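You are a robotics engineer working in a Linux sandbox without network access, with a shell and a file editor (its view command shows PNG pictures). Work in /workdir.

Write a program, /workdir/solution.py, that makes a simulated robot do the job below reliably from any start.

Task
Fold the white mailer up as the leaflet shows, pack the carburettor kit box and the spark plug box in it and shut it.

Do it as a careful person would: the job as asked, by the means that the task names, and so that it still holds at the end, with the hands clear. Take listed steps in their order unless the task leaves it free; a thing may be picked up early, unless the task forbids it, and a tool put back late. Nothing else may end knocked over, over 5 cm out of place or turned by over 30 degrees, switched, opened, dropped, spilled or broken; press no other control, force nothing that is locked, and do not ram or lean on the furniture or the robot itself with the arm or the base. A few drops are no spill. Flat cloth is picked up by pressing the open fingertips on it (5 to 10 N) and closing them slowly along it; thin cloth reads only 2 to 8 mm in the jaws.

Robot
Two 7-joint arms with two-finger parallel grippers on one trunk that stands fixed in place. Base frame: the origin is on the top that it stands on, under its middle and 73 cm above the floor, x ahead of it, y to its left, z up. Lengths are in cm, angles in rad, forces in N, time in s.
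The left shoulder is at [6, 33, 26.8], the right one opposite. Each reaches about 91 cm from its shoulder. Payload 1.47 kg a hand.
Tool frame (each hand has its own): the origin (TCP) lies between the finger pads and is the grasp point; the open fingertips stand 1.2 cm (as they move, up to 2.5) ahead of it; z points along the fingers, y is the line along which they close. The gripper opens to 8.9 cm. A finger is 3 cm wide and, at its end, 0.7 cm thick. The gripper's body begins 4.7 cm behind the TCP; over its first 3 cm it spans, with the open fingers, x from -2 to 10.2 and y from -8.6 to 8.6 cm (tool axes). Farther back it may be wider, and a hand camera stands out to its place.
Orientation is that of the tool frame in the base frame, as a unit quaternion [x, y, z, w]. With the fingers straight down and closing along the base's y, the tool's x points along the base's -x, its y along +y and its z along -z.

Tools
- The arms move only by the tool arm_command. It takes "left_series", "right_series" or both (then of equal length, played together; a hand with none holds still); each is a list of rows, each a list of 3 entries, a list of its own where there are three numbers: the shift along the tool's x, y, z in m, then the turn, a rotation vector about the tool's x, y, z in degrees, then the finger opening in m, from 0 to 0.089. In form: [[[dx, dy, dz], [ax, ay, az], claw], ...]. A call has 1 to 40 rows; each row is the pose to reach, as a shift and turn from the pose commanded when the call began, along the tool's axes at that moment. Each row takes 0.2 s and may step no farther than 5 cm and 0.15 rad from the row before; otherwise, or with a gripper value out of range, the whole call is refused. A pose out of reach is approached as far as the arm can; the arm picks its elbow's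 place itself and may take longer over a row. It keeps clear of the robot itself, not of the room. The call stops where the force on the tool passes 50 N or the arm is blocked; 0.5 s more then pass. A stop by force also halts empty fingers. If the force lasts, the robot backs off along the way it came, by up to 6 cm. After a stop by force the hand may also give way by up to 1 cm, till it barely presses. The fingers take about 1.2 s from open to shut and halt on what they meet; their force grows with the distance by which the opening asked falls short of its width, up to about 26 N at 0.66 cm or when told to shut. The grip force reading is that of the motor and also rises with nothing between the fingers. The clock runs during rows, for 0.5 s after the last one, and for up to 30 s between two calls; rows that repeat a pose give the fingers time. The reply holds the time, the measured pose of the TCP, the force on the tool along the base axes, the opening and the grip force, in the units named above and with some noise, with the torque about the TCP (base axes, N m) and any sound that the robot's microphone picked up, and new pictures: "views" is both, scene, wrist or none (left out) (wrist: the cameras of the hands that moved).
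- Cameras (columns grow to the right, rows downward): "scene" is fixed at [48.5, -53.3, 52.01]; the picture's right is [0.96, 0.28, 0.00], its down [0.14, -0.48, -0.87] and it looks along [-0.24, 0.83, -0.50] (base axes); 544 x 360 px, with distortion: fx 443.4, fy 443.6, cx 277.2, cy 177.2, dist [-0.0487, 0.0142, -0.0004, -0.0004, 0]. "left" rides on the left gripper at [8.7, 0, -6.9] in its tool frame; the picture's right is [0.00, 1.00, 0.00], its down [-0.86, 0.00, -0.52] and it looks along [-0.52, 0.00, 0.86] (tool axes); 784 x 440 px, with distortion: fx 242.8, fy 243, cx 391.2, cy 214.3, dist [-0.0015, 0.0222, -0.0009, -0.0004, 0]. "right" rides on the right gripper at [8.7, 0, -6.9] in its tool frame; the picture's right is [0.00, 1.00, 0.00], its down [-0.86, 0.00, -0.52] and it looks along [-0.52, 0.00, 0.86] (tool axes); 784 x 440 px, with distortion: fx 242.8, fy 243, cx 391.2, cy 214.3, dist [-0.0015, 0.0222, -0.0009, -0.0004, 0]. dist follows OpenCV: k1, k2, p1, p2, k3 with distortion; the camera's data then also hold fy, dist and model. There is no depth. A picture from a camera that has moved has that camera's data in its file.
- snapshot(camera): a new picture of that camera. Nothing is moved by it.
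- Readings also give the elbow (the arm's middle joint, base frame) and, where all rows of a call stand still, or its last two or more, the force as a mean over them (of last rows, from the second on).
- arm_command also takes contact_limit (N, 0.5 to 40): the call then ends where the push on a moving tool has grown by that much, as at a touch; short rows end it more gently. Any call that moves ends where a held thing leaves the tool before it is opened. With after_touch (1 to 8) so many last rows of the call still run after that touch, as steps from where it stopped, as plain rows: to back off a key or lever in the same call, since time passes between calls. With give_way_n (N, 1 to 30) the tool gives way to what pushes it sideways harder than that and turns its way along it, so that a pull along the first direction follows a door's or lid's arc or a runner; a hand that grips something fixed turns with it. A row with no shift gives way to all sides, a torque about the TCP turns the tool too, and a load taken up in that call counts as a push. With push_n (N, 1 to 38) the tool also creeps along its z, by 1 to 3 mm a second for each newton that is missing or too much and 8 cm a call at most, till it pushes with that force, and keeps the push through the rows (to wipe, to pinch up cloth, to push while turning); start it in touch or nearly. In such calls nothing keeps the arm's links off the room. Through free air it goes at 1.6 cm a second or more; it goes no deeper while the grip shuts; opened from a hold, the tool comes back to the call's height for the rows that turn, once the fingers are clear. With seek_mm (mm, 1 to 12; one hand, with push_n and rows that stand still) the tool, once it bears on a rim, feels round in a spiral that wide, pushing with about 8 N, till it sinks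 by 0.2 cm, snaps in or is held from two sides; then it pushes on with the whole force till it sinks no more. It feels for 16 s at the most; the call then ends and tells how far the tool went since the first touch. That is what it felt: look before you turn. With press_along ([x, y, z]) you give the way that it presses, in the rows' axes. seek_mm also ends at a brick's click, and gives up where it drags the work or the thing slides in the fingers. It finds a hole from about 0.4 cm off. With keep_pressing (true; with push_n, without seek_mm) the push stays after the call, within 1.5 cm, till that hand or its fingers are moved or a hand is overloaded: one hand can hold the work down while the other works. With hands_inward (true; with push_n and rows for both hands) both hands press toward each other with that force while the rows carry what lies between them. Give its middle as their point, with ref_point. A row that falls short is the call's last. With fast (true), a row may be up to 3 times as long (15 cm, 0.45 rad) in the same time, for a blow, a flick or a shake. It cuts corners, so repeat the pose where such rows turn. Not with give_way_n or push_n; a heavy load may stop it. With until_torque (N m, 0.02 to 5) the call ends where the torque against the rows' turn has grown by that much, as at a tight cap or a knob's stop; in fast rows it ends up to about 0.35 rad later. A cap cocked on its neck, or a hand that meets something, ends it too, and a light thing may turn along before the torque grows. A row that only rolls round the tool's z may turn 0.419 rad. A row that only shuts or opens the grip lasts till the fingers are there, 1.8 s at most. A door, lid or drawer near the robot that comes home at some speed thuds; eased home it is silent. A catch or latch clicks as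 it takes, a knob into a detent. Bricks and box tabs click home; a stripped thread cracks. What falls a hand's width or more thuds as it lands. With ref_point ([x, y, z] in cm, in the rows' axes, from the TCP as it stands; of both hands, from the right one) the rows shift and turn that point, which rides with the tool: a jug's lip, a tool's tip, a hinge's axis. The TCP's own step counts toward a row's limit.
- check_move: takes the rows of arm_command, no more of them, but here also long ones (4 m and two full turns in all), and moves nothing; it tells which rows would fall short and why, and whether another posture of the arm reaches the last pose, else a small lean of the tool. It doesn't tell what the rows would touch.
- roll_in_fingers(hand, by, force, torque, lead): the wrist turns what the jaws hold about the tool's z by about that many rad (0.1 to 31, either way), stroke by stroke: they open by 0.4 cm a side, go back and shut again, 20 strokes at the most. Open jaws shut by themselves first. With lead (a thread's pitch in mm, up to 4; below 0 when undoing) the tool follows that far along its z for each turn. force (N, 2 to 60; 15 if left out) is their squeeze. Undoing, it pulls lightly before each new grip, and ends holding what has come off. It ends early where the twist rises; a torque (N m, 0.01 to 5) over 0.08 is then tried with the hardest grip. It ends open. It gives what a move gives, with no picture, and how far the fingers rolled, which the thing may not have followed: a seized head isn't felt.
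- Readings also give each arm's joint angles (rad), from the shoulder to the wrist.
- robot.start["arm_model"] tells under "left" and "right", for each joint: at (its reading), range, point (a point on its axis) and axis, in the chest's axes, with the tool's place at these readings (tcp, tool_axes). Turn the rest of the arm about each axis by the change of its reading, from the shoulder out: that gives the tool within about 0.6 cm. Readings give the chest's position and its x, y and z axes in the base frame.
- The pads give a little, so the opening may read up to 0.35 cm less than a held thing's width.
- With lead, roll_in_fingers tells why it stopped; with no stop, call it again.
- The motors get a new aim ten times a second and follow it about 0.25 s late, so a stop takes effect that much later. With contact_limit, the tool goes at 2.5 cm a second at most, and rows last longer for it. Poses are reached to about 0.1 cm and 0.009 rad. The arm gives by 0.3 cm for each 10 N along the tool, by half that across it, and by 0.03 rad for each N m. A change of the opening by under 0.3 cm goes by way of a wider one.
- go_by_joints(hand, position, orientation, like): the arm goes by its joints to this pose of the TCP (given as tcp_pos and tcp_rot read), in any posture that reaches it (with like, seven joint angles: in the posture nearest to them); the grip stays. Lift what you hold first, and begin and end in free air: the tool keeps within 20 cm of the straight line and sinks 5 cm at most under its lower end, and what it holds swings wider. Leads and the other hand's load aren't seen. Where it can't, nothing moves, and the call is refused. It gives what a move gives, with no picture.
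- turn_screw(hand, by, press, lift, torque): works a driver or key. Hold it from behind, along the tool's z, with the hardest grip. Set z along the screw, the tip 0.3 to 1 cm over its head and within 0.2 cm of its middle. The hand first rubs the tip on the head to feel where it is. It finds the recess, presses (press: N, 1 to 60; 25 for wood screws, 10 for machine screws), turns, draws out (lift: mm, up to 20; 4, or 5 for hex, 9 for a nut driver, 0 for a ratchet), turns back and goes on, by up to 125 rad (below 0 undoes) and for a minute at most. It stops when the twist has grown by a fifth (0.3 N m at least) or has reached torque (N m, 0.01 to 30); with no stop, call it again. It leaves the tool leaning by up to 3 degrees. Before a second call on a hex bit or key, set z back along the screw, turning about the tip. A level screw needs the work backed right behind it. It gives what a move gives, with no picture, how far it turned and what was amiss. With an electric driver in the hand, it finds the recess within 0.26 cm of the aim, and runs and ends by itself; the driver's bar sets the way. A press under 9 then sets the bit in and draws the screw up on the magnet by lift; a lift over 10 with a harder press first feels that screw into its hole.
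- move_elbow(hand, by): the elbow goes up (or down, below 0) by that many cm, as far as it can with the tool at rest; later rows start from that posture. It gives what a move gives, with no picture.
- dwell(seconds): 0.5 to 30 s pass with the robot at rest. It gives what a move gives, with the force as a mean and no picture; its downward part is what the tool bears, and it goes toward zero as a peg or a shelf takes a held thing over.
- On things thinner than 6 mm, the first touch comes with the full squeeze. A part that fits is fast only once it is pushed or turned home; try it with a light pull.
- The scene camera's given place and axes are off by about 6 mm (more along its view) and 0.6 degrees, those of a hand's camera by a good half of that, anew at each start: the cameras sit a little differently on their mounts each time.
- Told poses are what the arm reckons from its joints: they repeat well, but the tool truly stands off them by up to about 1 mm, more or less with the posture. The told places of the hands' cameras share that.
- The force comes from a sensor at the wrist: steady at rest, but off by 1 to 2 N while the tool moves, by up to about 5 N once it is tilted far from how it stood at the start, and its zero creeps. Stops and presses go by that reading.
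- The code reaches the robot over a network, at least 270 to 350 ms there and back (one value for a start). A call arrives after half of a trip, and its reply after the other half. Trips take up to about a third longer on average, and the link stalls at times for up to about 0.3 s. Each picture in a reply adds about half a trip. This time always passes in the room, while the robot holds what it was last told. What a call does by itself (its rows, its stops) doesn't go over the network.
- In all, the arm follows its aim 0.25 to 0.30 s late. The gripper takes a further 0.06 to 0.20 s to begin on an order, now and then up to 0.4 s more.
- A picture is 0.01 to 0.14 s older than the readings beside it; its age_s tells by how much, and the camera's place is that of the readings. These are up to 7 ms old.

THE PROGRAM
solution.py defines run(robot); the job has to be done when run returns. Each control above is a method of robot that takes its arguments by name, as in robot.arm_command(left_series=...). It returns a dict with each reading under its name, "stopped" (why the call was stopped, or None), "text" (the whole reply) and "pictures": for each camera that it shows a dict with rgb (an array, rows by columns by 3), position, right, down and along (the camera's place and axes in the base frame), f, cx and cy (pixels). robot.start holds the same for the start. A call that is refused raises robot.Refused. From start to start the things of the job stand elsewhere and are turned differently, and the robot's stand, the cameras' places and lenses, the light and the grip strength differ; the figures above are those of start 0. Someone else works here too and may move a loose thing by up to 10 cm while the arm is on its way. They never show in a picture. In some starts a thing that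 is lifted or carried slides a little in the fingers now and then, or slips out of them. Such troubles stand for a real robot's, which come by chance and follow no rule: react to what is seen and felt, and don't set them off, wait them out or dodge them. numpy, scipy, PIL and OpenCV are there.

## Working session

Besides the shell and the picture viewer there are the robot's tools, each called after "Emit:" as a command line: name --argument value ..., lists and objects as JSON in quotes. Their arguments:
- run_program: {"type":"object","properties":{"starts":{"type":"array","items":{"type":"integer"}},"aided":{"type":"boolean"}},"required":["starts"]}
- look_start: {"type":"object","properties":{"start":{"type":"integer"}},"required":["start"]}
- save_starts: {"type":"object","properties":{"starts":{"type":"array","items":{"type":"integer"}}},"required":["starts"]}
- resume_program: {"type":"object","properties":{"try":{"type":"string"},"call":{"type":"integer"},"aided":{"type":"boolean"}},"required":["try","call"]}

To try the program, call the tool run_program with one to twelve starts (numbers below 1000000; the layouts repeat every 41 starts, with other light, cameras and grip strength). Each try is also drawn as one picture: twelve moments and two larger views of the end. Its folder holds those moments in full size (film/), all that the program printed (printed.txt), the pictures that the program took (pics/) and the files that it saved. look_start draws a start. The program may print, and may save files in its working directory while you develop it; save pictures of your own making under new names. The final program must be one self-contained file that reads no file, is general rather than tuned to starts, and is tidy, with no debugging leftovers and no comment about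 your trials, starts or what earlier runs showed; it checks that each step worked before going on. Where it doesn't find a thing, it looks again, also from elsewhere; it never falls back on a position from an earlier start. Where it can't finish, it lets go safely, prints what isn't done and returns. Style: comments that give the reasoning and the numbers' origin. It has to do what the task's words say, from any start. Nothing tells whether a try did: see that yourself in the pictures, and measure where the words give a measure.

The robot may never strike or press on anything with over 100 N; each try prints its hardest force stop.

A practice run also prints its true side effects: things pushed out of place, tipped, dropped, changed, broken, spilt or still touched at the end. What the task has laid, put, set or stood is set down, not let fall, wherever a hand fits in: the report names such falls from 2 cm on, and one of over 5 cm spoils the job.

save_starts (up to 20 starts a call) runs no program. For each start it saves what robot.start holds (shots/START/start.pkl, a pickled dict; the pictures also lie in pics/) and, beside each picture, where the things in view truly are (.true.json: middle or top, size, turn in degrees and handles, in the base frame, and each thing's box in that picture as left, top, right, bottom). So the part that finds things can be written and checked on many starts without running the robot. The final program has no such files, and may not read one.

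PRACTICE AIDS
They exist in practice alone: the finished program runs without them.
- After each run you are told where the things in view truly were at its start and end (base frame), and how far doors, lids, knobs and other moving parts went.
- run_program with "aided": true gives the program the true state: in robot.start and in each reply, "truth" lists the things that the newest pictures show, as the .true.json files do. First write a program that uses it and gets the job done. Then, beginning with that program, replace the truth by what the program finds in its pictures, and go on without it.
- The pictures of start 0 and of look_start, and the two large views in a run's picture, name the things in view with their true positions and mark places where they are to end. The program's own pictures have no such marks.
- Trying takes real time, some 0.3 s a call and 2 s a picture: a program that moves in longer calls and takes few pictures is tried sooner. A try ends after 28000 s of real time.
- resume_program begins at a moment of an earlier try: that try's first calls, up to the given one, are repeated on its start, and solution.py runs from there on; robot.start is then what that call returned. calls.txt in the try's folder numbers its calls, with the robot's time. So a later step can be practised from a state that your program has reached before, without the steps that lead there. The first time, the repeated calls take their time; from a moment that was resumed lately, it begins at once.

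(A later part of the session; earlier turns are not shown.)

```bash
cd /workdir; cat src/c_card.py; cat dev/dry.py; cat dev/mk.py dev/ed.py
```

```text
# ---------------------------------------------------------------- the things' shapes

# Measured on the flat blank.  The card is 0.3 thick and folds about its middle.
CARD = 0.15                                 # half the thickness
HALF_DEPTH, HALF_WIDTH, HEIGHT = 5.15, 9.3, 6.3
LID_DEPTH, WING_HINGE, EAR_HINGE = 9.95, 8.2, 8.95

Panel = namedtuple('Panel', 'parent outline')       # the outline begins with the hinge


def make_panels():
    def strip(near, far, half):
        return [(near, -half), (near, half), (far, half), (far, -half)]

    panels = {'floor': Panel(None, strip(-HALF_DEPTH, HALF_DEPTH, HALF_WIDTH)),
              'front': Panel('floor', strip(HALF_DEPTH, 11.45, EAR_HINGE)),
              'back': Panel('floor', strip(-HALF_DEPTH, -11.45, EAR_HINGE)),
              'lid': Panel('back', strip(-11.45, -21.4, WING_HINGE)),
              'tuck': Panel('lid', [(-21.4, -7.75), (-21.4, 7.75), (-25.2, 7.75), (-26.55, 7.15), (-27.1, 5.8),
                                    (-27.1, -5.8), (-26.55, -7.15), (-25.2, -7.75)])}
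    ear = [(11.3, EAR_HINGE), (5.5, EAR_HINGE), (5.5, 13.75), (9.6, 13.75), (11.15, 11.25)]
    one_side = {'front ear': ('front', ear),
                'back ear': ('back', [(-u, v) for u, v in ear]),
                'wing': ('lid', [(-20.8, WING_HINGE), (-11.7, WING_HINGE), (-12.15, 10.05), (-13.55, 12),
                                 (-16.05, 13.6), (-18.9, 13.6)]),
                'outer': ('floor', [(u, v) for v, u in strip(HALF_WIDTH, 15.6, 5.27)]),
                'top': ('outer', [(u, v) for v, u in strip(15.6, 16.25, 4.9)]),
                'inner': ('top', [(u, v) for v, u in strip(16.25, 22.45, 4.77)])}
    for side in HAND:
        for name, (parent, outline) in one_side.items():
            panels[name, side] = Panel(parent if parent in panels else (parent, side), [(u, side * v) for u, v in outline])
    return {name: Panel(parent, np.array([(u, v, CARD) for u, v in outline])) for name, (parent, outline) in panels.items()}


PANELS = make_panels()


def inward_normals(outline):
    normals = np.cross(Z, np.roll(outline, -1, 0) - outline)
    normals /= np.linalg.norm(normals, axis=1)[:, None]
    return normals * np.sign((outline.mean(0) - outline[0]) @ normals[0])


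def folded(folds):
    """Each panel's turn and shift in the mailer's frame, for fold angles by panel name."""
    placed = {'floor': (np.eye(3), np.zeros(3))}
    for name, (parent, outline) in list(PANELS.items())[1:]:
        turn, shift = placed[parent]
        if folds.get(name):
            bend = rot(np.cross(inward_normals(outline)[0], Z), folds[name])
            turn, shift = turn @ bend, turn @ (outline[0] - bend @ outline[0]) + shift
        placed[name] = turn, shift
    return tuple(np.array(column) for column in zip(*placed.values()))


def make_edges():
    """Points every 0.4 cm on the flat blank's cut edges and creases: the panel's number, the
    place, the direction into the panel, and for a crease the number of the panel beyond."""
    names, rows = list(PANELS), []
    hinges = np.array([panel.outline[:2] for panel in list(PANELS.values())[1:]])
    for number, (parent, outline) in enumerate(PANELS.values()):
        for corner, (a, b, inward) in enumerate(zip(outline, np.roll(outline, -1, 0), inward_normals(outline))):
            count = int(np.linalg.norm(b - a) / 0.4)
            for point in a + (b - a) * (np.arange(count)[:, None] + 0.5) / count:
                if parent and corner == 0:
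                    rows.append((number, point, inward, names.index(parent)))
                elif segment_gaps(point, point, hinges[:, 0], hinges[:, 1]).min() > 0.1:
                    in_notch = point[0] > 11.4 and abs(point[1]) < 1.1
                    rows += [] if in_notch else [(number, point, inward, -1)]
    return tuple(np.array(column) for column in zip(*rows))


EDGE_PANEL, EDGE_POINT, EDGE_INWARD, EDGE_BEYOND = make_edges()


def turned(turns, vectors):
    return np.einsum('nij,nj->ni', turns, vectors)


class Mailer(Frame):
    """Where the mailer is and how it is folded.  `support` is the share of its edges that a
    picture showed where they should be."""

    def __init__(self, x, y, yaw, folds):
        super().__init__(x, y, yaw)
        self.folds, self.support = dict(folds), 0.0

    def at(self, frame, folds=()):
        return Mailer(*frame.o[:2], frame.yaw, {**self.folds, **dict(folds)})

    def changed(self, change, loose=()):
        return self.at(Frame(*self.o[:2] + change[:2], self.yaw + change[2]),
                       {name: self.folds.get(name, 0) + by for name, by in zip(loose, change[3:])})

    def panel(self, name):
        """The turn and shift that take a panel from the flat blank to its place in this frame."""
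        turns, shifts = folded(self.folds)
        number = list(PANELS).index(name)
        return turns[number], shifts[number]

    def point_on(self, name, flat_point):
        turn, shift = self.panel(name)
        return turn @ flat_point + shift

    def pinch(self, name, flat_tips, flat_axes, opening=0):
        """The pose that has a panel between the fingers; the grip is given on the flat blank."""
        return self.pose(self.point_on(name, flat_tips), self.panel(name)[0] @ flat_axes, max(opening, 2 * CARD), opening)

    def riding(self, name, pose, to):
        """Where a hand that holds a panel goes when the mailer is moved and folded as `to`."""
        (turn, shift), (new_turn, new_shift) = self.panel(name), to.panel(name)
        change = new_turn @ turn.T
        return Pose(to.world(change @ (self.local(pose.p) - shift) + new_shift), to.R @ change @ self.R.T @ pose.R, pose.claw)

    def bent(self, folds):
        return self.at(self, folds)

    def edges(self):
        turns, shifts = folded(self.folds)
        return turned(turns[EDGE_PANEL], EDGE_POINT) + shifts[EDGE_PANEL]

    def edges_seen_from(self, eye):
        """The edges that show: their numbers, the offset from the card's middle to the line
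        that is seen, the direction across that line toward the card, and whether the card
        ends there (else it is a ridge between two faces)."""
        turns, shifts = folded(self.folds)
        points = self.edges()
        inward, normal = turned(turns[EDGE_PANEL], EDGE_INWARD), turns[EDGE_PANEL][:, :, 2]
        beyond = turned(turns[EDGE_BEYOND], -EDGE_INWARD)
        ray = units(self.local(eye) - points)
        across = units(np.cross(ray, np.cross(normal, inward)))
        across *= np.sign(dots(across, inward))[:, None]

        crease = EDGE_BEYOND >= 0
        rim = crease & (dots(across, beyond) > 0)
        face = np.where(crease[:, None], units(inward + beyond), normal)
        offset = CARD * np.where(rim[:, None], -across, face * np.sign(dots(face, ray))[:, None])
        shows = np.where(crease, dots(inward, beyond) > -cos(30), dots(across, inward) > 0.15)
        shows &= ~self.hides(points + offset, ray)
        return np.flatnonzero(shows), offset[shows], across[shows], (~crease | rim)[shows]

    def hides(self, points, rays):
        """Whether a panel lies on the rays from these points (in the mailer's frame)."""
        hidden = np.zeros(len(points), bool)
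        for turn, shift, panel in zip(*folded(self.folds), PANELS.values()):
            start, way = (points - shift) @ turn, rays @ turn
            run = (CARD - start[:, 2]) / (way[:, 2] + 1e-9)
            normals = inward_normals(panel.outline)
            inside = ((start + run[:, None] * way) @ normals.T - dots(panel.outline, normals)).min(1)
            hidden |= (run > 0.2) & (inside > -0.1)
        return hidden

    @staticmethod
    def tint(view):
        """The card is hardly ever as warm in colour as the bench, and mostly brighter."""
        return -view.warmth / 0.4 + 0.3 * view.light


# The two things to pack, as measured: length, width and height, and which way their colour
# differs from the bench's.
Kind = namedtuple('Kind', 'name size warm')
CARBURETTOR_KIT = Kind('carburettor kit box', (8.0, 4.8, 1.8), 1)
SPARK_PLUG = Kind('spark plug box', (8.2, 2.4, 2.1), -1)


class Carton(Frame):
    """A small box lying flat, with its length along u."""

    def __init__(self, x, y, yaw, kind, lift=0.0):
        super().__init__(x, y, yaw)
        self.kind, self.lift, self.support = kind, lift, 0.0
        self.length, self.width, self.height = kind.size
        along = np.linspace(-0.9, 0.9, 12)[:, None]
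        self.faces = np.repeat([(a * first, b * second) for first, second in ((Y, Z), (X, Z), (X, Y))
                                for a in (1, -1) for b in (1, -1)], len(along), 0)
        self.way = np.cross(self.faces[:, 0], self.faces[:, 1])
        self.unit_points = self.faces.sum(1) + self.way * np.tile(along, (12, 1))

    def at(self, frame):
        return Carton(*frame.o[:2], frame.yaw, self.kind, self.lift)

    def changed(self, change, loose=()):
        return self.at(Frame(*self.o[:2] + change[:2], self.yaw + change[2]))

    def edges(self):
        return (self.unit_points + Z) * self.kind.size / 2 + self.lift * Z

    def edges_seen_from(self, eye):
        ray = units(self.local(eye) - self.edges())
        shows = np.flatnonzero(np.maximum(dots(ray, self.faces[:, 0]), dots(ray, self.faces[:, 1])) > 0)
        across = units(np.cross(ray, self.way))
        across *= -np.sign(dots(across, self.faces.sum(1)))[:, None]
        ends = dots(ray, self.faces[:, 0]) * dots(ray, self.faces[:, 1]) < 0
        return shows, np.zeros((len(shows), 3)), across[shows], ends[shows]

    def gaps(self, points):
        """How far points on the bench are from its footprint."""
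        outside = np.abs(self.local(points)[:, :2]) - np.array(self.kind.size[:2]) / 2
        return np.linalg.norm(np.maximum(outside, 0), axis=1)

    def tint(self, view):
        return self.kind.warm * view.warmth / 0.6


# dry run: records every commanded pose with the mailer's state
import sys,pickle,glob
exec(''.join(open(f).read() for f in sorted(glob.glob('/workdir/src/[a-y]_*.py'))))
START=pickle.load(open('/workdir/shots/31/start.pkl','rb'))
class FR:
    start=START
    class Refused(Exception): pass
def need(ok,why): pass
REC=[]
def who():
    fr=sys._getframe(2); ch=[]
    while fr and len(ch)<3:
        if fr.f_code.co_name not in('both','go','together','travel','<listcomp>','<module>','play','carry','slide','bend'): ch.append(fr.f_code.co_name)
        fr=fr.f_back
    return '<'.join(ch)
class DryArms(Arms):
    def together(s,ways,step=4.,**o):
        paths={h:s.cut(s.aim[h],p,4) for h,p in ways.items()}; n=max(map(len,paths.values())); w=who()
        for i in range(n):
            for h,p in paths.items(): s.aim[h]=p[min(i,len(p)-1)]
            REC.append((w,tuple(paths),dict(s.aim),s.job.mailer))
        s.heard='click'; return True
    def by_joints(s,h,p): s.aim[h]=p._replace(claw=s.aim[h].claw); REC.append((who(),(h,),dict(s.aim),s.job.mailer)); return True
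    def dwell(s,t): pass
    def force(s,h): return np.zeros(3)
class DryJob(Job):
    def __init__(s,M):
        Job.__init__(s,FR); s.arms=DryArms(FR); s.arms.job=s; s.go=s.arms.go; s.mailer=M; s.places=ROOMY if sin(M.yaw)>0 else CRAMPED
    def look(s,*h,**k): return s.mailer
    def pinches(s,*a): return True
    def holds(s,*a): return True
    def press(s,hand,u,v,axes,force): s.go(hand,s.mailer.pose([u,v,.3+tip_reach(axes,Z)],axes))
    def push_on(s,*a): return 0
    def press_top(s,side,width,force,idle): s.go(HAND[side],s.astride(side,1.2,width))
    def make_room(s): pass
    def carry(s,hand,panel,*goals):
        M,a=s.mailer,s.arms.aim[hand]
        for g in goals: s.mailer=g; s.go(hand,M.riding(panel,a,g))
def leaflet_gap(P,c,yaw):
    F=Frame(*c,yaw); L=F.local(P)   # u points to the robot
    a=np.array([9.65,0]); b=np.array([-9.65,26.5]); q=L[:,[0,2]]; n=np.array([26.5,19.3])/np.hypot(26.5,19.3)
    d=np.maximum((q-a)@n,q[:,1]-26.5); s=np.abs(L[:,1])-21
    return np.where((d>0)&(s>0),np.hypot(d,s),np.maximum(d,s))
def box_gap(P,c,half):
    o=np.abs(P-c)-half; return np.linalg.norm(np.maximum(o,0),axis=1)+np.minimum(o.max(1),0)
OBST={'L10':lambda P:leaflet_gap(P,(51.9,5),-85),'L23':lambda P:leaflet_gap(P,(52.3,22.4),-99),'L38':lambda P:leaflet_gap(P,(52.1,15.8),-99),
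      'B':lambda P:box_gap(P,np.array([32.5,-33,0]),np.array([11.5,15,8.5]))}
def hand_pts(p):
    C=hand_capsules(p); f=np.linspace(0,1,4)[:,None]
    return np.vstack([a+(b-a)*f for a,b,r in C]),np.repeat([r for a,b,r in C],4)
def table(keys=None,ease=True):
    out={}; A=DryArms(FR); last={}
    for i,(w,hs,aim,M) in enumerate(REC):
        if not out or list(out)[-1][0]!=w: out[w,i]={}
        o=out[list(out)[-1]]
        def put(k,v): o[k]=min(o.get(k,99),v)
        for h in hs:
            P,r=hand_pts(aim[h])
            for k,f in OBST.items(): put(k+h[0],(f(P)-r).min())
            if ease and (h not in last or np.linalg.norm(last[h].p-aim[h].p)>2 or np.abs(last[h].R-aim[h].R).max()>.2): put('e'+h[0],A.model[h].ease(aim[h])*10); last[h]=aim[h]
        E=M.world(M.edges())
        for k,f in OBST.items(): put(k+'m',f(E).min())
        up=E[E[:,2]>1]
        if len(up): put('pole',capsule_gaps([(p,p,0) for p in up],POLE+COLUMN[LEFT]+COLUMN[RIGHT]).min())
    for (w,i),o in out.items():
        bad={k:round(v,1) for k,v in o.items() if v<(1.2 if k[0]!='e' else .5) and (keys is None or k[0] in 'ep' or k[:-1] in keys)}
        if bad: print(w,' '.join(f'{k}={v}' for k,v in bad.items()))
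def play(M,pack=True):
    REC.clear(); j=DryJob(M); j.home(LEFT,RIGHT,opening=8.9); j.raise_walls(); j.first_side(); j.second_side()
    j.restore(j.places.pack)
    for kind,c in((CARBURETTOR_KIT,(26,56,90)),(SPARK_PLUG,(26,62,90)),(CARBURETTOR_KIT,(28,-27,90))):
        j.cartons[kind]=Carton(*c,kind)
        def pick(kind,plan):
            e,h,c,g,goal=plan(j.cartons[kind]); print('pack ease',round(e,2),h,g); j.arms.travel(h,j.carton_grip(c,*g)); return h,c,g,goal
        j.pick=pick; j.put_in(kind); j.home(LEFT,RIGHT)
    j.crease_tuck(); j.shut_lid(); return j
if __name__=='__main__':
    import time
    for n,M in((10,Mailer(14.8,-1.2,-80,{})),(23,Mailer(9.6,15.1,-82,{})),(38,Mailer(15.4,14.7,-61,{}))):
        REC.clear(); j=DryJob(M); j.home(LEFT,RIGHT,opening=8.9); ps=j.plan_stroke
        def p():
            t=time.time(); b=ps(); print(n,round(b[0]),b[1],np.round(b[2][0].p),np.round(b[2][-1].p),np.round(b[4][:,2],2),round(time.time()-t,1),'s'); return b
        j.plan_stroke=p; j.turn_blank(); print(j.mailer.o,j.mailer.yaw)
        j.pry_front_wall(); j.slide(LEFT,CRAMPED.spread); table([f'L{n}']+['B']*(n>10))
    play(M); table()
# usage: mk.py FIRST LAST [run folder to resume] [norescue]
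import sys,glob,pickle,base64,ast
first,last=sys.argv[1:3]; st=None; call=0
if len(sys.argv)>3 and sys.argv[3]!='-':
    S=pickle.load(open(f'/workdir/runs/{sys.argv[3]}/states.pkl','rb'))[first]; st=base64.b64encode(pickle.dumps(S)).decode(); call=S['call']; print('resume at call',call)
s=''.join(open(f).read() for f in sorted(glob.glob('/workdir/src/[a-z]_*.py')))
s+=f'FIRST={first!r}; LAST={last!r}; CALL0={call}; RESCUE=False; VERBOSE={"v" in sys.argv}; STATE={st!r}\n'+open('/workdir/dev/h.py').read()+(open('/workdir/dev/inject.py').read() if 'inject' in sys.argv else '')
ast.parse(s); open('/workdir/solution.py','w').write(s)
def sub(f,a,b,n=1):
    p='/workdir/'+f; s=open(p).read()
    assert s.count(a)>=1,('missing',a[:60])
    assert n==0 or s.count(a)==n,('count',s.count(a),a[:60])
    open(p,'w').write(s.replace(a,b))
def between(f,a,b,new):
    p='/workdir/'+f; s=open(p).read(); i=s.index(a); j=s.index(b,i); open(p,'w').write(s[:i]+new+s[j:])
J='src/f_job.py'; A='src/b_arms.py'; C='src/c_card.py'; D='src/d_eyes.py'; G='src/a_head.py'; H='dev/h.py'
```

```bash
cd /workdir; cat src/d_eyes.py; sed -n 1,330p src/f_job.py
```

```text
# ---------------------------------------------------------------- seeing

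class View:
    """A hand camera's picture.  `error` is how the camera truly sits off its told place:
    a shift (cm) and a turn (degrees) along its own axes."""

    def __init__(self, hand, picture, robot_parts, error):
        self.hand, self.picture, self.error = hand, picture, error
        self.parts = [np.array(column, float) for column in zip(*robot_parts)]
        self.told_axes = np.column_stack([picture['right'], picture['down'], picture['along']])
        # Logarithms make an edge as strong in the shade as in the light.
        colour = np.log(picture['rgb'].astype(np.float32) + 8)
        self.light = cv2.GaussianBlur(colour.mean(2), (0, 0), 0.7)
        self.warmth = cv2.GaussianBlur(colour[:, :, 0] - colour[:, :, 2], (0, 0), 0.9)
        self.bench_warmth = np.median(np.r_[self.warmth[self.warmth > 0.3], 0.7])

    @property
    def eye(self):
        return self.picture['position'] + self.told_axes @ self.error[:3]

    def project(self, points, error=None):
        error = self.error if error is None else error
        seen = ((points - self.picture['position']) @ self.told_axes - error[:3]) \
            @ Rotation.from_rotvec(error[3:], degrees=True).as_matrix()
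        depth = np.maximum(seen[..., 2], 0.1)
        x, y = np.clip(seen[..., 0] / depth, -2, 2), np.clip(seen[..., 1] / depth, -2, 2)
        k1, k2, p1, p2, k3 = self.picture['dist']
        r2 = x * x + y * y
        bulge = 1 + r2 * (k1 + r2 * (k2 + r2 * k3))
        return np.stack([self.picture['cx'] + self.picture['f'] * (x * bulge + 2 * p1 * x * y + p2 * (r2 + 2 * x * x)),
                         self.picture['cy'] + self.picture['fy'] * (y * bulge + 2 * p2 * x * y + p1 * (r2 + 2 * y * y))], -1)

    def point_at(self, pixel, height):
        """Roughly where a pixel's ray comes down to a height."""
        x, y = (np.array(pixel) - [self.picture['cx'], self.picture['cy']]) / self.picture['f']
        ray = self.told_axes @ [*np.array([x, y]) / (1 + self.picture['dist'][1] * (x * x + y * y) ** 2 * 0.8), 1]
        return self.eye + ray * (height - self.eye[2]) / min(ray[2], -0.01)

    def inside(self, pixels):
        return ((pixels > 3) & (pixels < np.array(self.light.shape[::-1]) - 4)).all(-1)

    def sees(self, points):
        """Whether the points are in the picture with no part of the robot before them."""
        a, b, radius = self.parts
        return self.inside(self.project(points)) & (segment_gaps(points[:, None], self.eye, a, b) > radius).all(1)

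    @staticmethod
    def sample(image, pixels):
        return map_coordinates(image, [pixels[..., 1], pixels[..., 0]], order=1, mode='nearest')


def search_places(views, thing, reach, turn, pitch):
    """The three likeliest places on a grid within `reach` cm and `turn` degrees: there, pairs
    of points astride the thing's outline differ most in the thing's own tint."""
    shifts = np.arange(-reach, reach + 0.01, pitch)
    shifts = np.stack(np.meshgrid(shifts, shifts, [0.0]), -1).reshape(-1, 1, 3)
    turn_pitch = np.degrees(pitch / np.linalg.norm(thing.edges()[:, :2], axis=1).max()) * 1.3
    yaws = thing.yaw + np.linspace(-turn, turn, 2 * int(np.ceil(turn / turn_pitch)) + 1)
    scores = np.zeros((len(yaws), len(shifts)))
    for view in views:
        tint = thing.tint(view)
        for row, yaw in enumerate(yaws):
            turned_thing = thing.changed([0, 0, yaw - thing.yaw])
            numbers, offset, across, ends = turned_thing.edges_seen_from(view.eye)
            keep = np.flatnonzero(ends)[::int(3 * pitch) + 1]
            points = (thing.edges()[numbers] + offset)[keep]
            inner, outer = (view.project(turned_thing.world(points + s * pitch * across[keep]) + shifts) for s in (0.8, -0.8))
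            step = np.clip(view.sample(tint, inner) - view.sample(tint, outer), -0.5, 1)
            scores[row] += (step * view.inside(inner) * view.inside(outer)).sum(1)
    found = []
    for index in np.argsort(-scores, axis=None)[:200]:
        row, column = np.unravel_index(index, scores.shape)
        place = thing.changed([*shifts[column, 0, :2], yaws[row] - thing.yaw])
        if len(found) < 3 and not any(place.near(other, 2.1 * pitch, 2.1 * turn_pitch) for other in found):
            found.append(place)
    return found


def match_edges(view, thing, window):
    """Look across each edge that should show, `window` cm either way, for its line in the
    picture.  Gives the edges, the lines' normals (cm per px), the misses (cm) and weights."""
    numbers, offset, across, ends = thing.edges_seen_from(view.eye)
    points = thing.world(thing.edges()[numbers] + offset)
    keep = view.sees(points)
    numbers, offset, across, ends, points = (column[keep] for column in (numbers, offset, across @ thing.R.T, ends, points))
    pixels = view.project(points)
    along = units(view.project(points + 0.1 * np.cross(across, units(points - view.eye))) - pixels)
    normal = (view.project(points + 0.1 * across) - pixels) / 0.1
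    normal -= along * dots(normal, along)[:, None]
    scale = np.linalg.norm(normal, axis=1)[:, None] + 1e-9
    normal /= scale

    span = np.maximum(window * scale, 2.5)
    grid = np.linspace(-1, 1, 21)
    line = pixels[:, None] + (span * grid)[..., None] * normal[:, None]
    half = (np.maximum(1.0, span / 12) * normal)[:, None]
    light, warmth = (np.mean([view.sample(image, line + half + k * along[:, None])
                              - view.sample(image, line - half + k * along[:, None]) for k in (-2, 0, 2)], 0)
                     for image in (view.light, view.warmth))
    if isinstance(thing, Mailer):
        # The card's brown cut face lies beside its edge: prefer the step toward white.
        light, warmth = np.where(ends[:, None], [np.maximum(light, -0.5 * light), np.minimum(warmth, 0)], [light, 0 * warmth])
    strength = np.hypot(light, 1.5 * warmth)
    peaks = (strength[:, 1:-1] >= strength[:, :-2]) & (strength[:, 1:-1] >= strength[:, 2:])
    merit = peaks * strength[:, 1:-1] / (strength[:, 1:-1] + 0.1) * np.exp(-grid[1:-1] ** 2 / 2)
    best, row = merit.argmax(1) + 1, np.arange(len(points))
    before, top, after = (strength[row, best + k] for k in (-1, 0, 1))
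    peak = grid[best] + 0.05 * np.clip((after - before) / (2 * top - before - after + 1e-9), -1, 1)
    weight = merit.any(1) * top ** 2 / (top ** 2 + 0.07 ** 2)
    return numbers, offset, normal / scale, peak * (span / scale)[:, 0], weight


def refine(views, thing, loose=(), calibrate=False, widest=1.0):
    """Fit the place and the `loose` folds to the pictures' edges, in ever narrower windows.
    With `calibrate` the cameras' errors are fitted too, in place."""
    errors = {view.hand: view.error for view in views} if calibrate else {}
    own = 3 + len(loose)
    # The cameras' errors are expected to be about 0.4 cm and 0.4 degrees, as told.
    spread = np.r_[1, 1, 5, [8] * len(loose), [0.4] * 6 * len(errors)]
    for window in np.geomspace(widest, 0.15, 8):
        shapes = [thing] + [thing.changed(change, loose) for change in 0.1 * np.eye(own)]
        shapes = [(shape, shape.edges()) for shape in shapes]
        jacobian, misses, weights = [], [], []
        for view in views:
            numbers, offset, normal, miss, weight = match_edges(view, thing, window)
            points = [shape.world(edges[numbers] + offset) for shape, edges in shapes]
            moved = [view.project(p) for p in points[1:]]
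            moved += [view.project(points[0], view.error + change * (hand == view.hand))
                      for hand in errors for change in 0.1 * np.eye(6)]
            jacobian.append(dots(np.array(moved) - view.project(points[0]), normal).T / 0.1)
            misses.append(miss)
            weights.append(weight)
        jacobian, misses, weights = map(np.concatenate, (jacobian, misses, weights))
        change, so_far = np.zeros(len(spread)), np.concatenate([np.zeros(own), *errors.values()])
        for _ in range(5):
            # Neighbouring points share their errors, so each counts as if good to 0.3 cm only.
            trust = weights / (1 + ((misses - jacobian @ change) / (0.35 * window)) ** 2) / 0.3 ** 2
            change = np.linalg.solve((jacobian.T * trust) @ jacobian + np.diag(spread ** -2.0),
                                     jacobian.T @ (trust * misses) - so_far / spread ** 2)
        thing = thing.changed(change[:own], loose)
        for error, by in zip(errors.values(), change[own:].reshape(-1, 6)):
            error += by
    thing.support = (weights * (np.abs(misses - jacobian @ change) < 0.12)).sum() / max(len(weights), 60)
    return thing


def coloured(view, kind):
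    """The pixels that have a carton's colour: far yellower than the bench, or blue."""
    if kind.warm < 0:
        return view.warmth < -0.5
    return view.warmth > view.bench_warmth + 0.55


def carton_guesses(view, kind):
    """Places about each patch of a carton's colour.  Where its top glares, a patch is one side only."""
    mask = cv2.morphologyEx(np.uint8(coloured(view, kind)), cv2.MORPH_CLOSE, np.ones((5, 5)))
    _, _, stats, middles = cv2.connectedComponentsWithStats(mask)
    for area, middle in zip(stats[1:, cv2.CC_STAT_AREA], middles[1:]):
        place = view.point_at(middle, 1.4)
        # The area that its top would cover, seen squarely from this far along the view.
        depth = (place - view.eye) @ view.picture['along']
        share = area / (kind.size[0] * kind.size[1] * (view.picture['f'] / depth) ** 2)
        if 0.12 < share < 4 and -8 < place[0] < 55 and abs(place[1]) < 78:
            yield from search_places([view], Carton(*place[:2], 0, kind), 4.4, 90, 0.4)


def find_carton(views, kind, expected=None):
    """The best fit of a carton, or None."""
    found = []
    for view in views:
        mask = np.float32(coloured(view, kind))
        for guess in itertools.chain([expected] if expected else [], carton_guesses(view, kind)):
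            carton = refine([view], guess, widest=0.6)
            corners = carton.edges()[carton.unit_points[:, 2] == 1]
            top, around = carton.world(corners * [0.8, 0.7, 1]), carton.world(corners * [1.5, 2.5, 1])
            inner, outer = (view.sample(mask, view.project(points)).mean() for points in (top, around))
            # A fold of a blue shirt or the rim of a blue tray has no bench around it.
            on_bench = np.median(view.sample(view.warmth, view.project(around))) > 0.4 * view.bench_warmth
            if carton.support > (0.6 - 0.25 * inner if on_bench else 0.8) and outer < 0.35 and view.sees(top).mean() > 0.7:
                found.append((carton.support + 0.2 * inner - 0.006 * np.linalg.norm(carton.o - view.eye), carton))
                if guess is expected and carton.support > 0.8:
                    return carton
    return max(found, key=lambda entry: entry[0])[1] if found else None
# ---------------------------------------------------------------- the job

# A hand needs some 24 cm from its own column, and the lid must clear the pole, so the mailer is
# slid and turned between the steps.  These places leave the arms the widest margins.
Places = namedtuple('Places', 'hand_over spread work pack tuck square shut parking')
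# Where the lid lies toward the robot, the leaflet stands behind it and there is room ahead.
ROOMY = Places(hand_over=Frame(25, 4, 95),                              # either hand reaches the front wall
               spread=Frame(27, 12, 160),                               # the back wall is creased
               work={1: Frame(26, -3, 67), -1: Frame(26.5, 1, 112)},    # each side is rolled
               pack=Frame(26.5, 1, 112), tuck=Frame(26.5, 1, 112),
               square=Frame(27, 0, 90),                                 # both hands reach the lid's wings
               shut=Frame(27, -4, 90),                                  # the left hand gets behind the box
               parking={1: [(26, y) for y in (38, 44, 50, 56, 62)], -1: [(26, -34)]})   # for cartons in the way
# Where it lies away from the robot, the leaflet stands ahead (x > 42) and the back of the bench,
# with its clutter, begins before the right column (x > 21, y < -18).
CRAMPED = Places(hand_over=Frame(22, 10, 90), spread=Frame(18.5, 17, 165),
                 work={1: Frame(28.5, 17, 88), -1: Frame(26, 25, 88)},
                 pack=Frame(24, 8, 85), tuck=Frame(24.5, 12.5, 115), square=Frame(23.5, 6, 85), shut=Frame(23.5, -2.5, 91),
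                 parking={1: [(26, y) for y in (50, 56, 62)], -1: [(28, -27)]})

PRY_V = -5              # the front wall is pried beside its notch, across from the hand's own side
FLAP_U = 2              # the side flaps are pushed here, where the hand clears the lid
SLACK = 2               # the fingers open this much wider than a carton
TOUCH = 8               # N; a descent ends on anything that it meets with this force


class Job:
    def __init__(self, robot):
        self.arms = Arms(robot)
        self.go = self.arms.go
        self.errors = {hand: np.zeros(6) for hand in SIDE}
        self.mailer = self.places = None
        self.views = []         # the pictures of the last look
        self.cartons = {}
        self.blocked = []       # poses that a hand did not get to, and does not try again

    # ------------------------------------------------------------ looking

    def view(self, hand):
        picture = self.arms.robot.snapshot(camera=hand)['pictures'][hand]
        return View(hand, picture, self.arms.capsules(hand), self.errors[hand])

    def look(self, *hands, loose=(), thorough=False):
        """Measure the mailer, and its `loose` folds, from where the hands are.  If it is not as
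        expected, try other folds and places ever farther off."""
        views = self.views = [self.view(hand) for hand in hands]

        def fitted(start):
            return refine(views, refine(views, start, loose), loose, widest=0.4)

        def refolded():
            return [best.bent({name: best.folds.get(name, 0) + by}) for name in loose for by in (-40, -25, -12, 12, 25, 40)]

        best = fitted(self.mailer)
        for starts in (refolded, lambda: search_places(views, self.mailer, 2.8, 8, 0.7),
                       lambda: search_places(views, self.mailer, 13.2, 40, 1.2), refolded):
            if best.support > 0.5 and not thorough:
                break
            best = max([best, *map(fitted, starts())], key=lambda fit: fit.support + 0.03 * (fit is best))
        need(best.support > 0.35, 'the mailer is not to be seen as it should be')
        self.mailer = best
        return best

    def home(self, *hands, opening=None):
        for hand in hands:
            self.arms.travel(hand, HOME[hand]._replace(claw=opening))

    def survey(self):
        """Find the blank and the cartons.  The blank's known outline, seen from three sides and
        heights, also shows how each camera truly sits."""
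        for _ in range(3):
            self.home(LEFT, RIGHT, opening=8.9)
            views = [self.view(hand) for hand in SIDE]
            for hand, side in SIDE.items():
                for place, axes in (((30, 9 + 5 * side, 13), tool(0)),
                                    ((27, 9 + side, 20), tool(-90 * side, 20, 90 * side)),
                                    ((32, 9 - side, 14), tool(180, 31, 0))):
                    self.go(hand, Pose(np.array(place, float), axes, None), WAIT)
                    views.append(self.view(hand))
                self.home(hand)
            if self.find_blank(views):
                break
        else:
            raise Failed('the flat mailer is not to be found')
        self.places = ROOMY if sin(self.mailer.yaw) > 0 else CRAMPED
        for kind in (CARBURETTOR_KIT, SPARK_PLUG):
            self.cartons[kind] = find_carton(views, kind) or self.seek_carton(kind)

    def find_blank(self, views):
        def fitted(guess):
            for error in self.errors.values():
                error[:] = 0
            guess = search_places(views[2:], guess, 2.1, 6, 0.7)[0]
            return refine(views, refine(views, guess, calibrate=True), calibrate=True, widest=0.5)

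        guesses = search_places(views[3::3], Mailer(22, 10, 90, {}), 26, 180, 2.0)
        self.mailer = fitted(max(guesses, key=lambda guess: fitted(guess).support))
        # If the blank was moved meanwhile, the pictures disagree.
        agree = [refine([view], self.mailer, widest=0.3) for view in views[2:]]
        return self.mailer.support > 0.6 and all(fit.support > 0.5 and fit.near(self.mailer, 0.5, 1.5) for fit in agree)

    def seek_carton(self, kind):
        """Look for a carton from above each side of the bench, and from behind each column."""
        for x, y, camera, lean in ((30, 36, 0, 0), (34, 20, 0, 10), (30, 20, 180, 31), (32, 46, 150, 31), (26, 56, 30, 10), (20, 60, 100, 15)):
            for hand, side in SIDE.items():
                if y > 50 and side < 0:
                    continue
                self.arms.travel(hand, Pose(np.array([x, side * y, 24.0]), tool(side * camera, lean, side * camera + 180 * (camera > 0)), 8.9))
                carton = find_carton([self.view(hand)], kind)
                self.home(hand)
                if carton:
                    return carton
        raise Failed(f'the {kind.name} is not to be found')

    # ------------------------------------------------------------ holding and letting go

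    def is_blocked(self, pose):
        return any(np.linalg.norm(pose.p - other.p) < 1 and np.abs(pose.R - other.R).max() < 0.1 for other in self.blocked)

    def pinches(self, hand, thickness=2 * CARD):
        return -0.15 < self.arms.opening(hand) - thickness < 0.4

    def take_hold(self, what, hands, grip, wide, away, thickness=2 * CARD, loose=()):
        """Look from `away` cm before a part of the mailer, then grip it.  `grip(side, opening)`
        gives the pose on the mailer as last seen."""
        def both(way, **options):
            return self.arms.together({hand: way(SIDE[hand]) for hand in hands}, **options)

        planned = self.mailer
        both(lambda side: [backed(grip(side, wide), away), WAIT])
        need(self.look(LEFT, RIGHT, loose=loose).near(planned, 3, 10), 'the mailer has been moved')
        both(lambda side: [backed(grip(side, wide), 5.5)])
        need(both(lambda side: [grip(side, wide)], contact_limit=TOUCH), f'a finger ran into {what}')
        both(lambda side: [WAIT, grip(side, 0), WAIT, WAIT])
        need(all(self.pinches(hand, thickness) for hand in hands), f'the fingers missed {what}')

    def let_go(self, hand, opening, away=9):
        self.go(hand, claw(opening), WAIT, WAIT, backed(self.arms.aim[hand], away)._replace(claw=None))

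    def carry(self, hand, panel, *goals):
        """Move the holding hand so that the mailer goes through these states."""
        self.go(hand, *[self.mailer.riding(panel, self.arms.aim[hand], goal) for goal in goals])
        self.mailer = goals[-1]

    def slide(self, hand, frame):
        self.carry(hand, 'floor', *[self.mailer.at(step) for step in self.mailer.way_to(frame)])

    def bend(self, hand, panel, angle):
        self.carry(hand, panel, *[self.mailer.bent({panel: a}) for a in steps(self.mailer.folds[panel], angle, 7)])

    def withdraw(self):
        """Wherever the hands are, set down what they carry, open them and draw them back."""
        for hand in SIDE:
            pose, opening = self.arms.pose(hand), self.arms.opening(hand)
            self.arms.aim[hand] = pose._replace(claw=self.arms.aim[hand].claw)
            with suppress(Failed):
                if self.arms.aim[hand].claw == 0 and opening > 1.7:
                    self.go(hand, Pose(np.r_[pose.p[:2], 2.7], None, None), contact_limit=3)
            with suppress(Failed):
                if pose.p[2] < 20:
                    self.let_go(hand, min(8.9, opening + 2))
                    self.go(hand, raised(self.arms.aim[hand], max(0, 18 - self.arms.aim[hand].p[2])))
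        self.home(LEFT, RIGHT, opening=8.9)

    # ------------------------------------------------------------ the cartons

    @staticmethod
    def carton_grip(carton, camera, lean, u, height=0.0, opening=0):
        """Across the carton's width at u, leaning toward its +u end.  The fingers' lowest
        corner stays clear of the blank, which may lie beside it."""
        tips = [u, 0, carton.lift + 0.4 + 1.5 * sin(lean) + height]
        return carton.pose(tips, tool(camera, lean, 0), max(opening, carton.width), opening)

    @staticmethod
    def carton_way(carton, goal):
        """Straight out from beside the columns first."""
        out = Frame(max(carton.o[0], 24), carton.o[1], carton.yaw)
        return [carton.at(frame) for frame in [carton] + carton.way_to(out) + out.way_to(goal)]

    @staticmethod
    def clear_of_clutter(pose, carton):
        """Things up to 9 cm high stand about the back of the bench (x < 14) beyond the left
        column (y > 43), though not within some 7 cm of a carton's middle.  This is how far a
        hand keeps from where they could be."""
        corners = np.array([[14, max(43, carton.o[1] + 7), 9], [min(14, carton.o[0] - 8), 43, 9]])
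        return min(((end - corners) * [1, -1, 1]).max(1).min() - radius for *ends, radius in hand_capsules(pose) for end in ends)

    def plan_move(self, carton, goals, grips, enough=0.25):
        """The hand, the carton's end, the grip and the goal with which a move is easiest."""
        best = (-np.inf,)
        # More than 20 cm into the other half, the other arm is in the way.
        hands = [HAND[side] for side in sorted(HAND, key=lambda side: -side * carton.o[1])
                 if min(side * place.o[1] for place in [carton] + goals) > -20]
        for hand, grip, end in itertools.product(hands, grips, (0, 180)):
            start = carton.changed([0, 0, end])
            model, low = self.arms.model[hand], self.carton_grip(start, *grip, 0, carton.width + SLACK)
            pick = [backed(raised(low, 2.5), 10), raised(low, 2.5), low]
            if self.is_blocked(low):
                continue
            room = 0.13 + min(self.clear_of_clutter(pose, carton) for pose in pick) / 25
            if min(room, model.ease(*pick)) <= best[0]:
                continue
            for goal in goals:
                ease = min(room, model.ease(*pick, *[self.carton_grip(place, *grip, 2) for place in self.carton_way(start, goal)[::-7][::-1]]))
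                if ease > best[0]:
                    best = (ease, hand, start, grip, goal)
                if ease > enough:
                    return best
        return best

    def pick(self, kind, plan):
        """Take hold of a carton as `plan(carton)` says; look first, as it may have been moved."""
        for _ in range(5):
            ease, hand, carton, grip, goal = plan(self.cartons[kind])
            need(ease > -0.05, f'the {kind.name} is out of reach')
            wide = carton.width + SLACK
            above = self.carton_grip(carton, *grip, 2.5, wide)
            self.arms.travel(hand, backed(raised(above, 3), 10)._replace(claw=8.9))
            self.go(hand, backed(above, 7)._replace(claw=8.9), WAIT)
            seen = find_carton([self.view(hand)], kind, carton)
            if seen and abs(wrap(seen.yaw - carton.yaw)) > 90:
                seen = seen.changed([0, 0, 180])
            if seen and seen.near(carton, 1.5, 12):
                carton = seen
                low = self.carton_grip(carton, *grip, 0, wide)
                self.go(hand, claw(wide), WAIT, WAIT)
                if self.go(hand, raised(low, 2.5), low, contact_limit=TOUCH):
                    self.go(hand, WAIT, self.carton_grip(carton, *grip), WAIT, WAIT)
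                    if self.holds(hand, carton):
                        return hand, carton, grip, goal
                else:
                    self.blocked.append(low)
                self.go(hand, claw(wide), WAIT)
                seen = None
            self.go(hand, backed(raised(self.arms.aim[hand], 4), 8))
            self.home(hand, opening=8.9)
            self.cartons[kind] = seen or self.seek_carton(kind)
        raise Failed(f'the {kind.name} cannot be gripped')

    def holds(self, hand, carton):
        return abs(self.arms.opening(hand) - carton.width + 0.1) < 0.55

    def set_down(self, hand, carton, grip):
        """Lower a held carton till it stands, which it does sooner if it slid in the fingers."""
        self.go(hand, self.carton_grip(carton, *grip, -0.25), contact_limit=3)
        self.go(hand, WAIT, claw(carton.width + 1.2), WAIT, WAIT)

    def swept(self):
        """Points on the bench that the blank, or a hand close above the bench, will pass."""
        places, start = self.places, self.turned_blank(self.turn_left())
        flat = self.mailer.edges()[::4]
        tray = flat[flat[:, 0] > -12]
        points = [self.turned_blank(angle).world(flat) for angle in np.linspace(0, self.turn_left(), 20)]
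        points += [frame.world(flat) for frame in start.way_to(places.spread)]
        points += [frame.world(tray) for frame in places.spread.way_to(places.work[-1]) + places.work[-1].way_to(places.work[1])]
        points += [start.world([(u, v, 0) for u in (14, 17) for v in (-8, -5, -2)])]
        points += [frame.world([sided(side, u, v, 0) for u in (-1, 5) for v in (25, 28)]) for side, frame in places.work.items()]
        return np.vstack(points)

    def park(self, kind, obstacles):
        """Shift a carton, just clear of the bench, to a free spot where it is easy to pick."""
        def plan(carton):
            side = 1 if carton.o[1] > (self.mailer.o[1] if self.places is ROOMY else -20) else -1
            spots = [Frame(x, y, 90 + turn) for x, y in self.places.parking[side] for turn in (0, -40, 40)]
            free = [spot for spot in spots if carton.at(spot).gaps(obstacles).min() > 2.5]
            # Leaning the wrist away from a column takes the arm out of its tightest bend.
            return self.plan_move(carton, free[:6] or [max(spots, key=lambda spot: carton.at(spot).gaps(obstacles).min())],
                                  [(0, 25, 0), (0, 38, 2.5), (0, 25, 3), (0, 25, -2.5), (0, 12, 0), (180, 20, 0), (180, 45, 2.5)])

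        hand, carton, grip, goal = self.pick(kind, plan)
        self.go(hand, *[self.carton_grip(place, *grip, 0.9) for place in self.carton_way(carton, goal)], WAIT)
        need(self.holds(hand, carton), f'the {kind.name} slipped out of the fingers')
        self.cartons[kind] = carton.at(goal)
        self.set_down(hand, carton.at(goal), grip)
        self.go(hand, raised(self.arms.aim[hand], 13))
        self.home(hand, opening=8.9)

    def make_room(self):
        for kind in self.cartons:
            for _ in range(3):
                carton = self.cartons[kind]
                if carton.gaps(self.swept()).min() > 1.5 and self.packing_plan(carton, self.places.pack)[0] > 0.15:
                    break
                self.park(kind, self.swept())

    @staticmethod
    def packed(kind, tray):
        """The cartons lie side by side across the tray, where the open hand fits between the
        side walls, and leave the walls free for the wings and the tuck."""
        return Carton(*tray.world([-0.6, 1.9 if kind == CARBURETTOR_KIT else -3.7, 0])[:2], tray.yaw, kind, 2 * CARD)

    def packing_plan(self, carton, tray):
        # With less lean the hand meets the lid, with more the front wall.
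        return self.plan_move(carton, [self.packed(carton.kind, tray)], [(0, 28, -1), (0, 18, -1)])

    def pack(self):
        for _ in range(5):
            self.arms.together({hand: [self.mailer.pose(sided(side, 3, 11.5, 15), tool(0, 8, 0), 6), WAIT] for hand, side in SIDE.items()})
            self.look(LEFT, RIGHT)
            missing = [kind for kind in self.cartons if not any(self.lies_inside(view, kind) for view in self.views)]
            self.home(LEFT, RIGHT)
            if not missing:
                return
            self.restore(self.places.pack)
            self.put_in(missing[0])
        raise Failed('a box does not get into the mailer')

    def put_in(self, kind):
        if self.packing_plan(self.cartons[kind], self.mailer)[0] < 0.1:
            self.park(kind, self.mailer.world(self.mailer.edges()))
        hand, carton, grip, goal = self.pick(kind, lambda carton: self.packing_plan(carton, self.mailer))
        # The carton travels low, in case it slips.  It rises beside the tray, in front of the
        # wings, and goes over the side wall with 2 cm to spare.
        side = np.sign(self.mailer.local(carton.o)[1])
        beside = carton.at(Frame(*self.mailer.world(sided(side, 4, 19, 0))[:2], goal.yaw))
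        self.go(hand, *[self.carton_grip(place, *grip, 2.8) for place in self.carton_way(carton, beside)], WAIT)
        for _ in range(3):
            tray = self.look(LEFT, RIGHT)
            carton = self.packed(kind, tray)
            need(self.holds(hand, carton), f'the {kind.name} slipped out of the fingers')
            self.go(hand, self.carton_grip(beside, *grip, 8.6), self.carton_grip(carton, *grip, 8.3), self.carton_grip(carton, *grip, 7))
            if self.go(hand, self.carton_grip(carton, *grip, 2), contact_limit=TOUCH):
                self.set_down(hand, carton, grip)
                self.go(hand, backed(self.arms.aim[hand], 12))
                self.go(hand, self.mailer.pose(sided(SIDE[hand], 3, 11.5, 15), tool(0, 8, 0), 6))
                return
            self.go(hand, self.carton_grip(carton, *grip, 8.3), self.carton_grip(beside, *grip, 8.6), WAIT)
        self.go(hand, self.carton_grip(beside, *grip, 2.8), contact_limit=3)
        raise Failed(f'the {kind.name} does not go down into the mailer')
```

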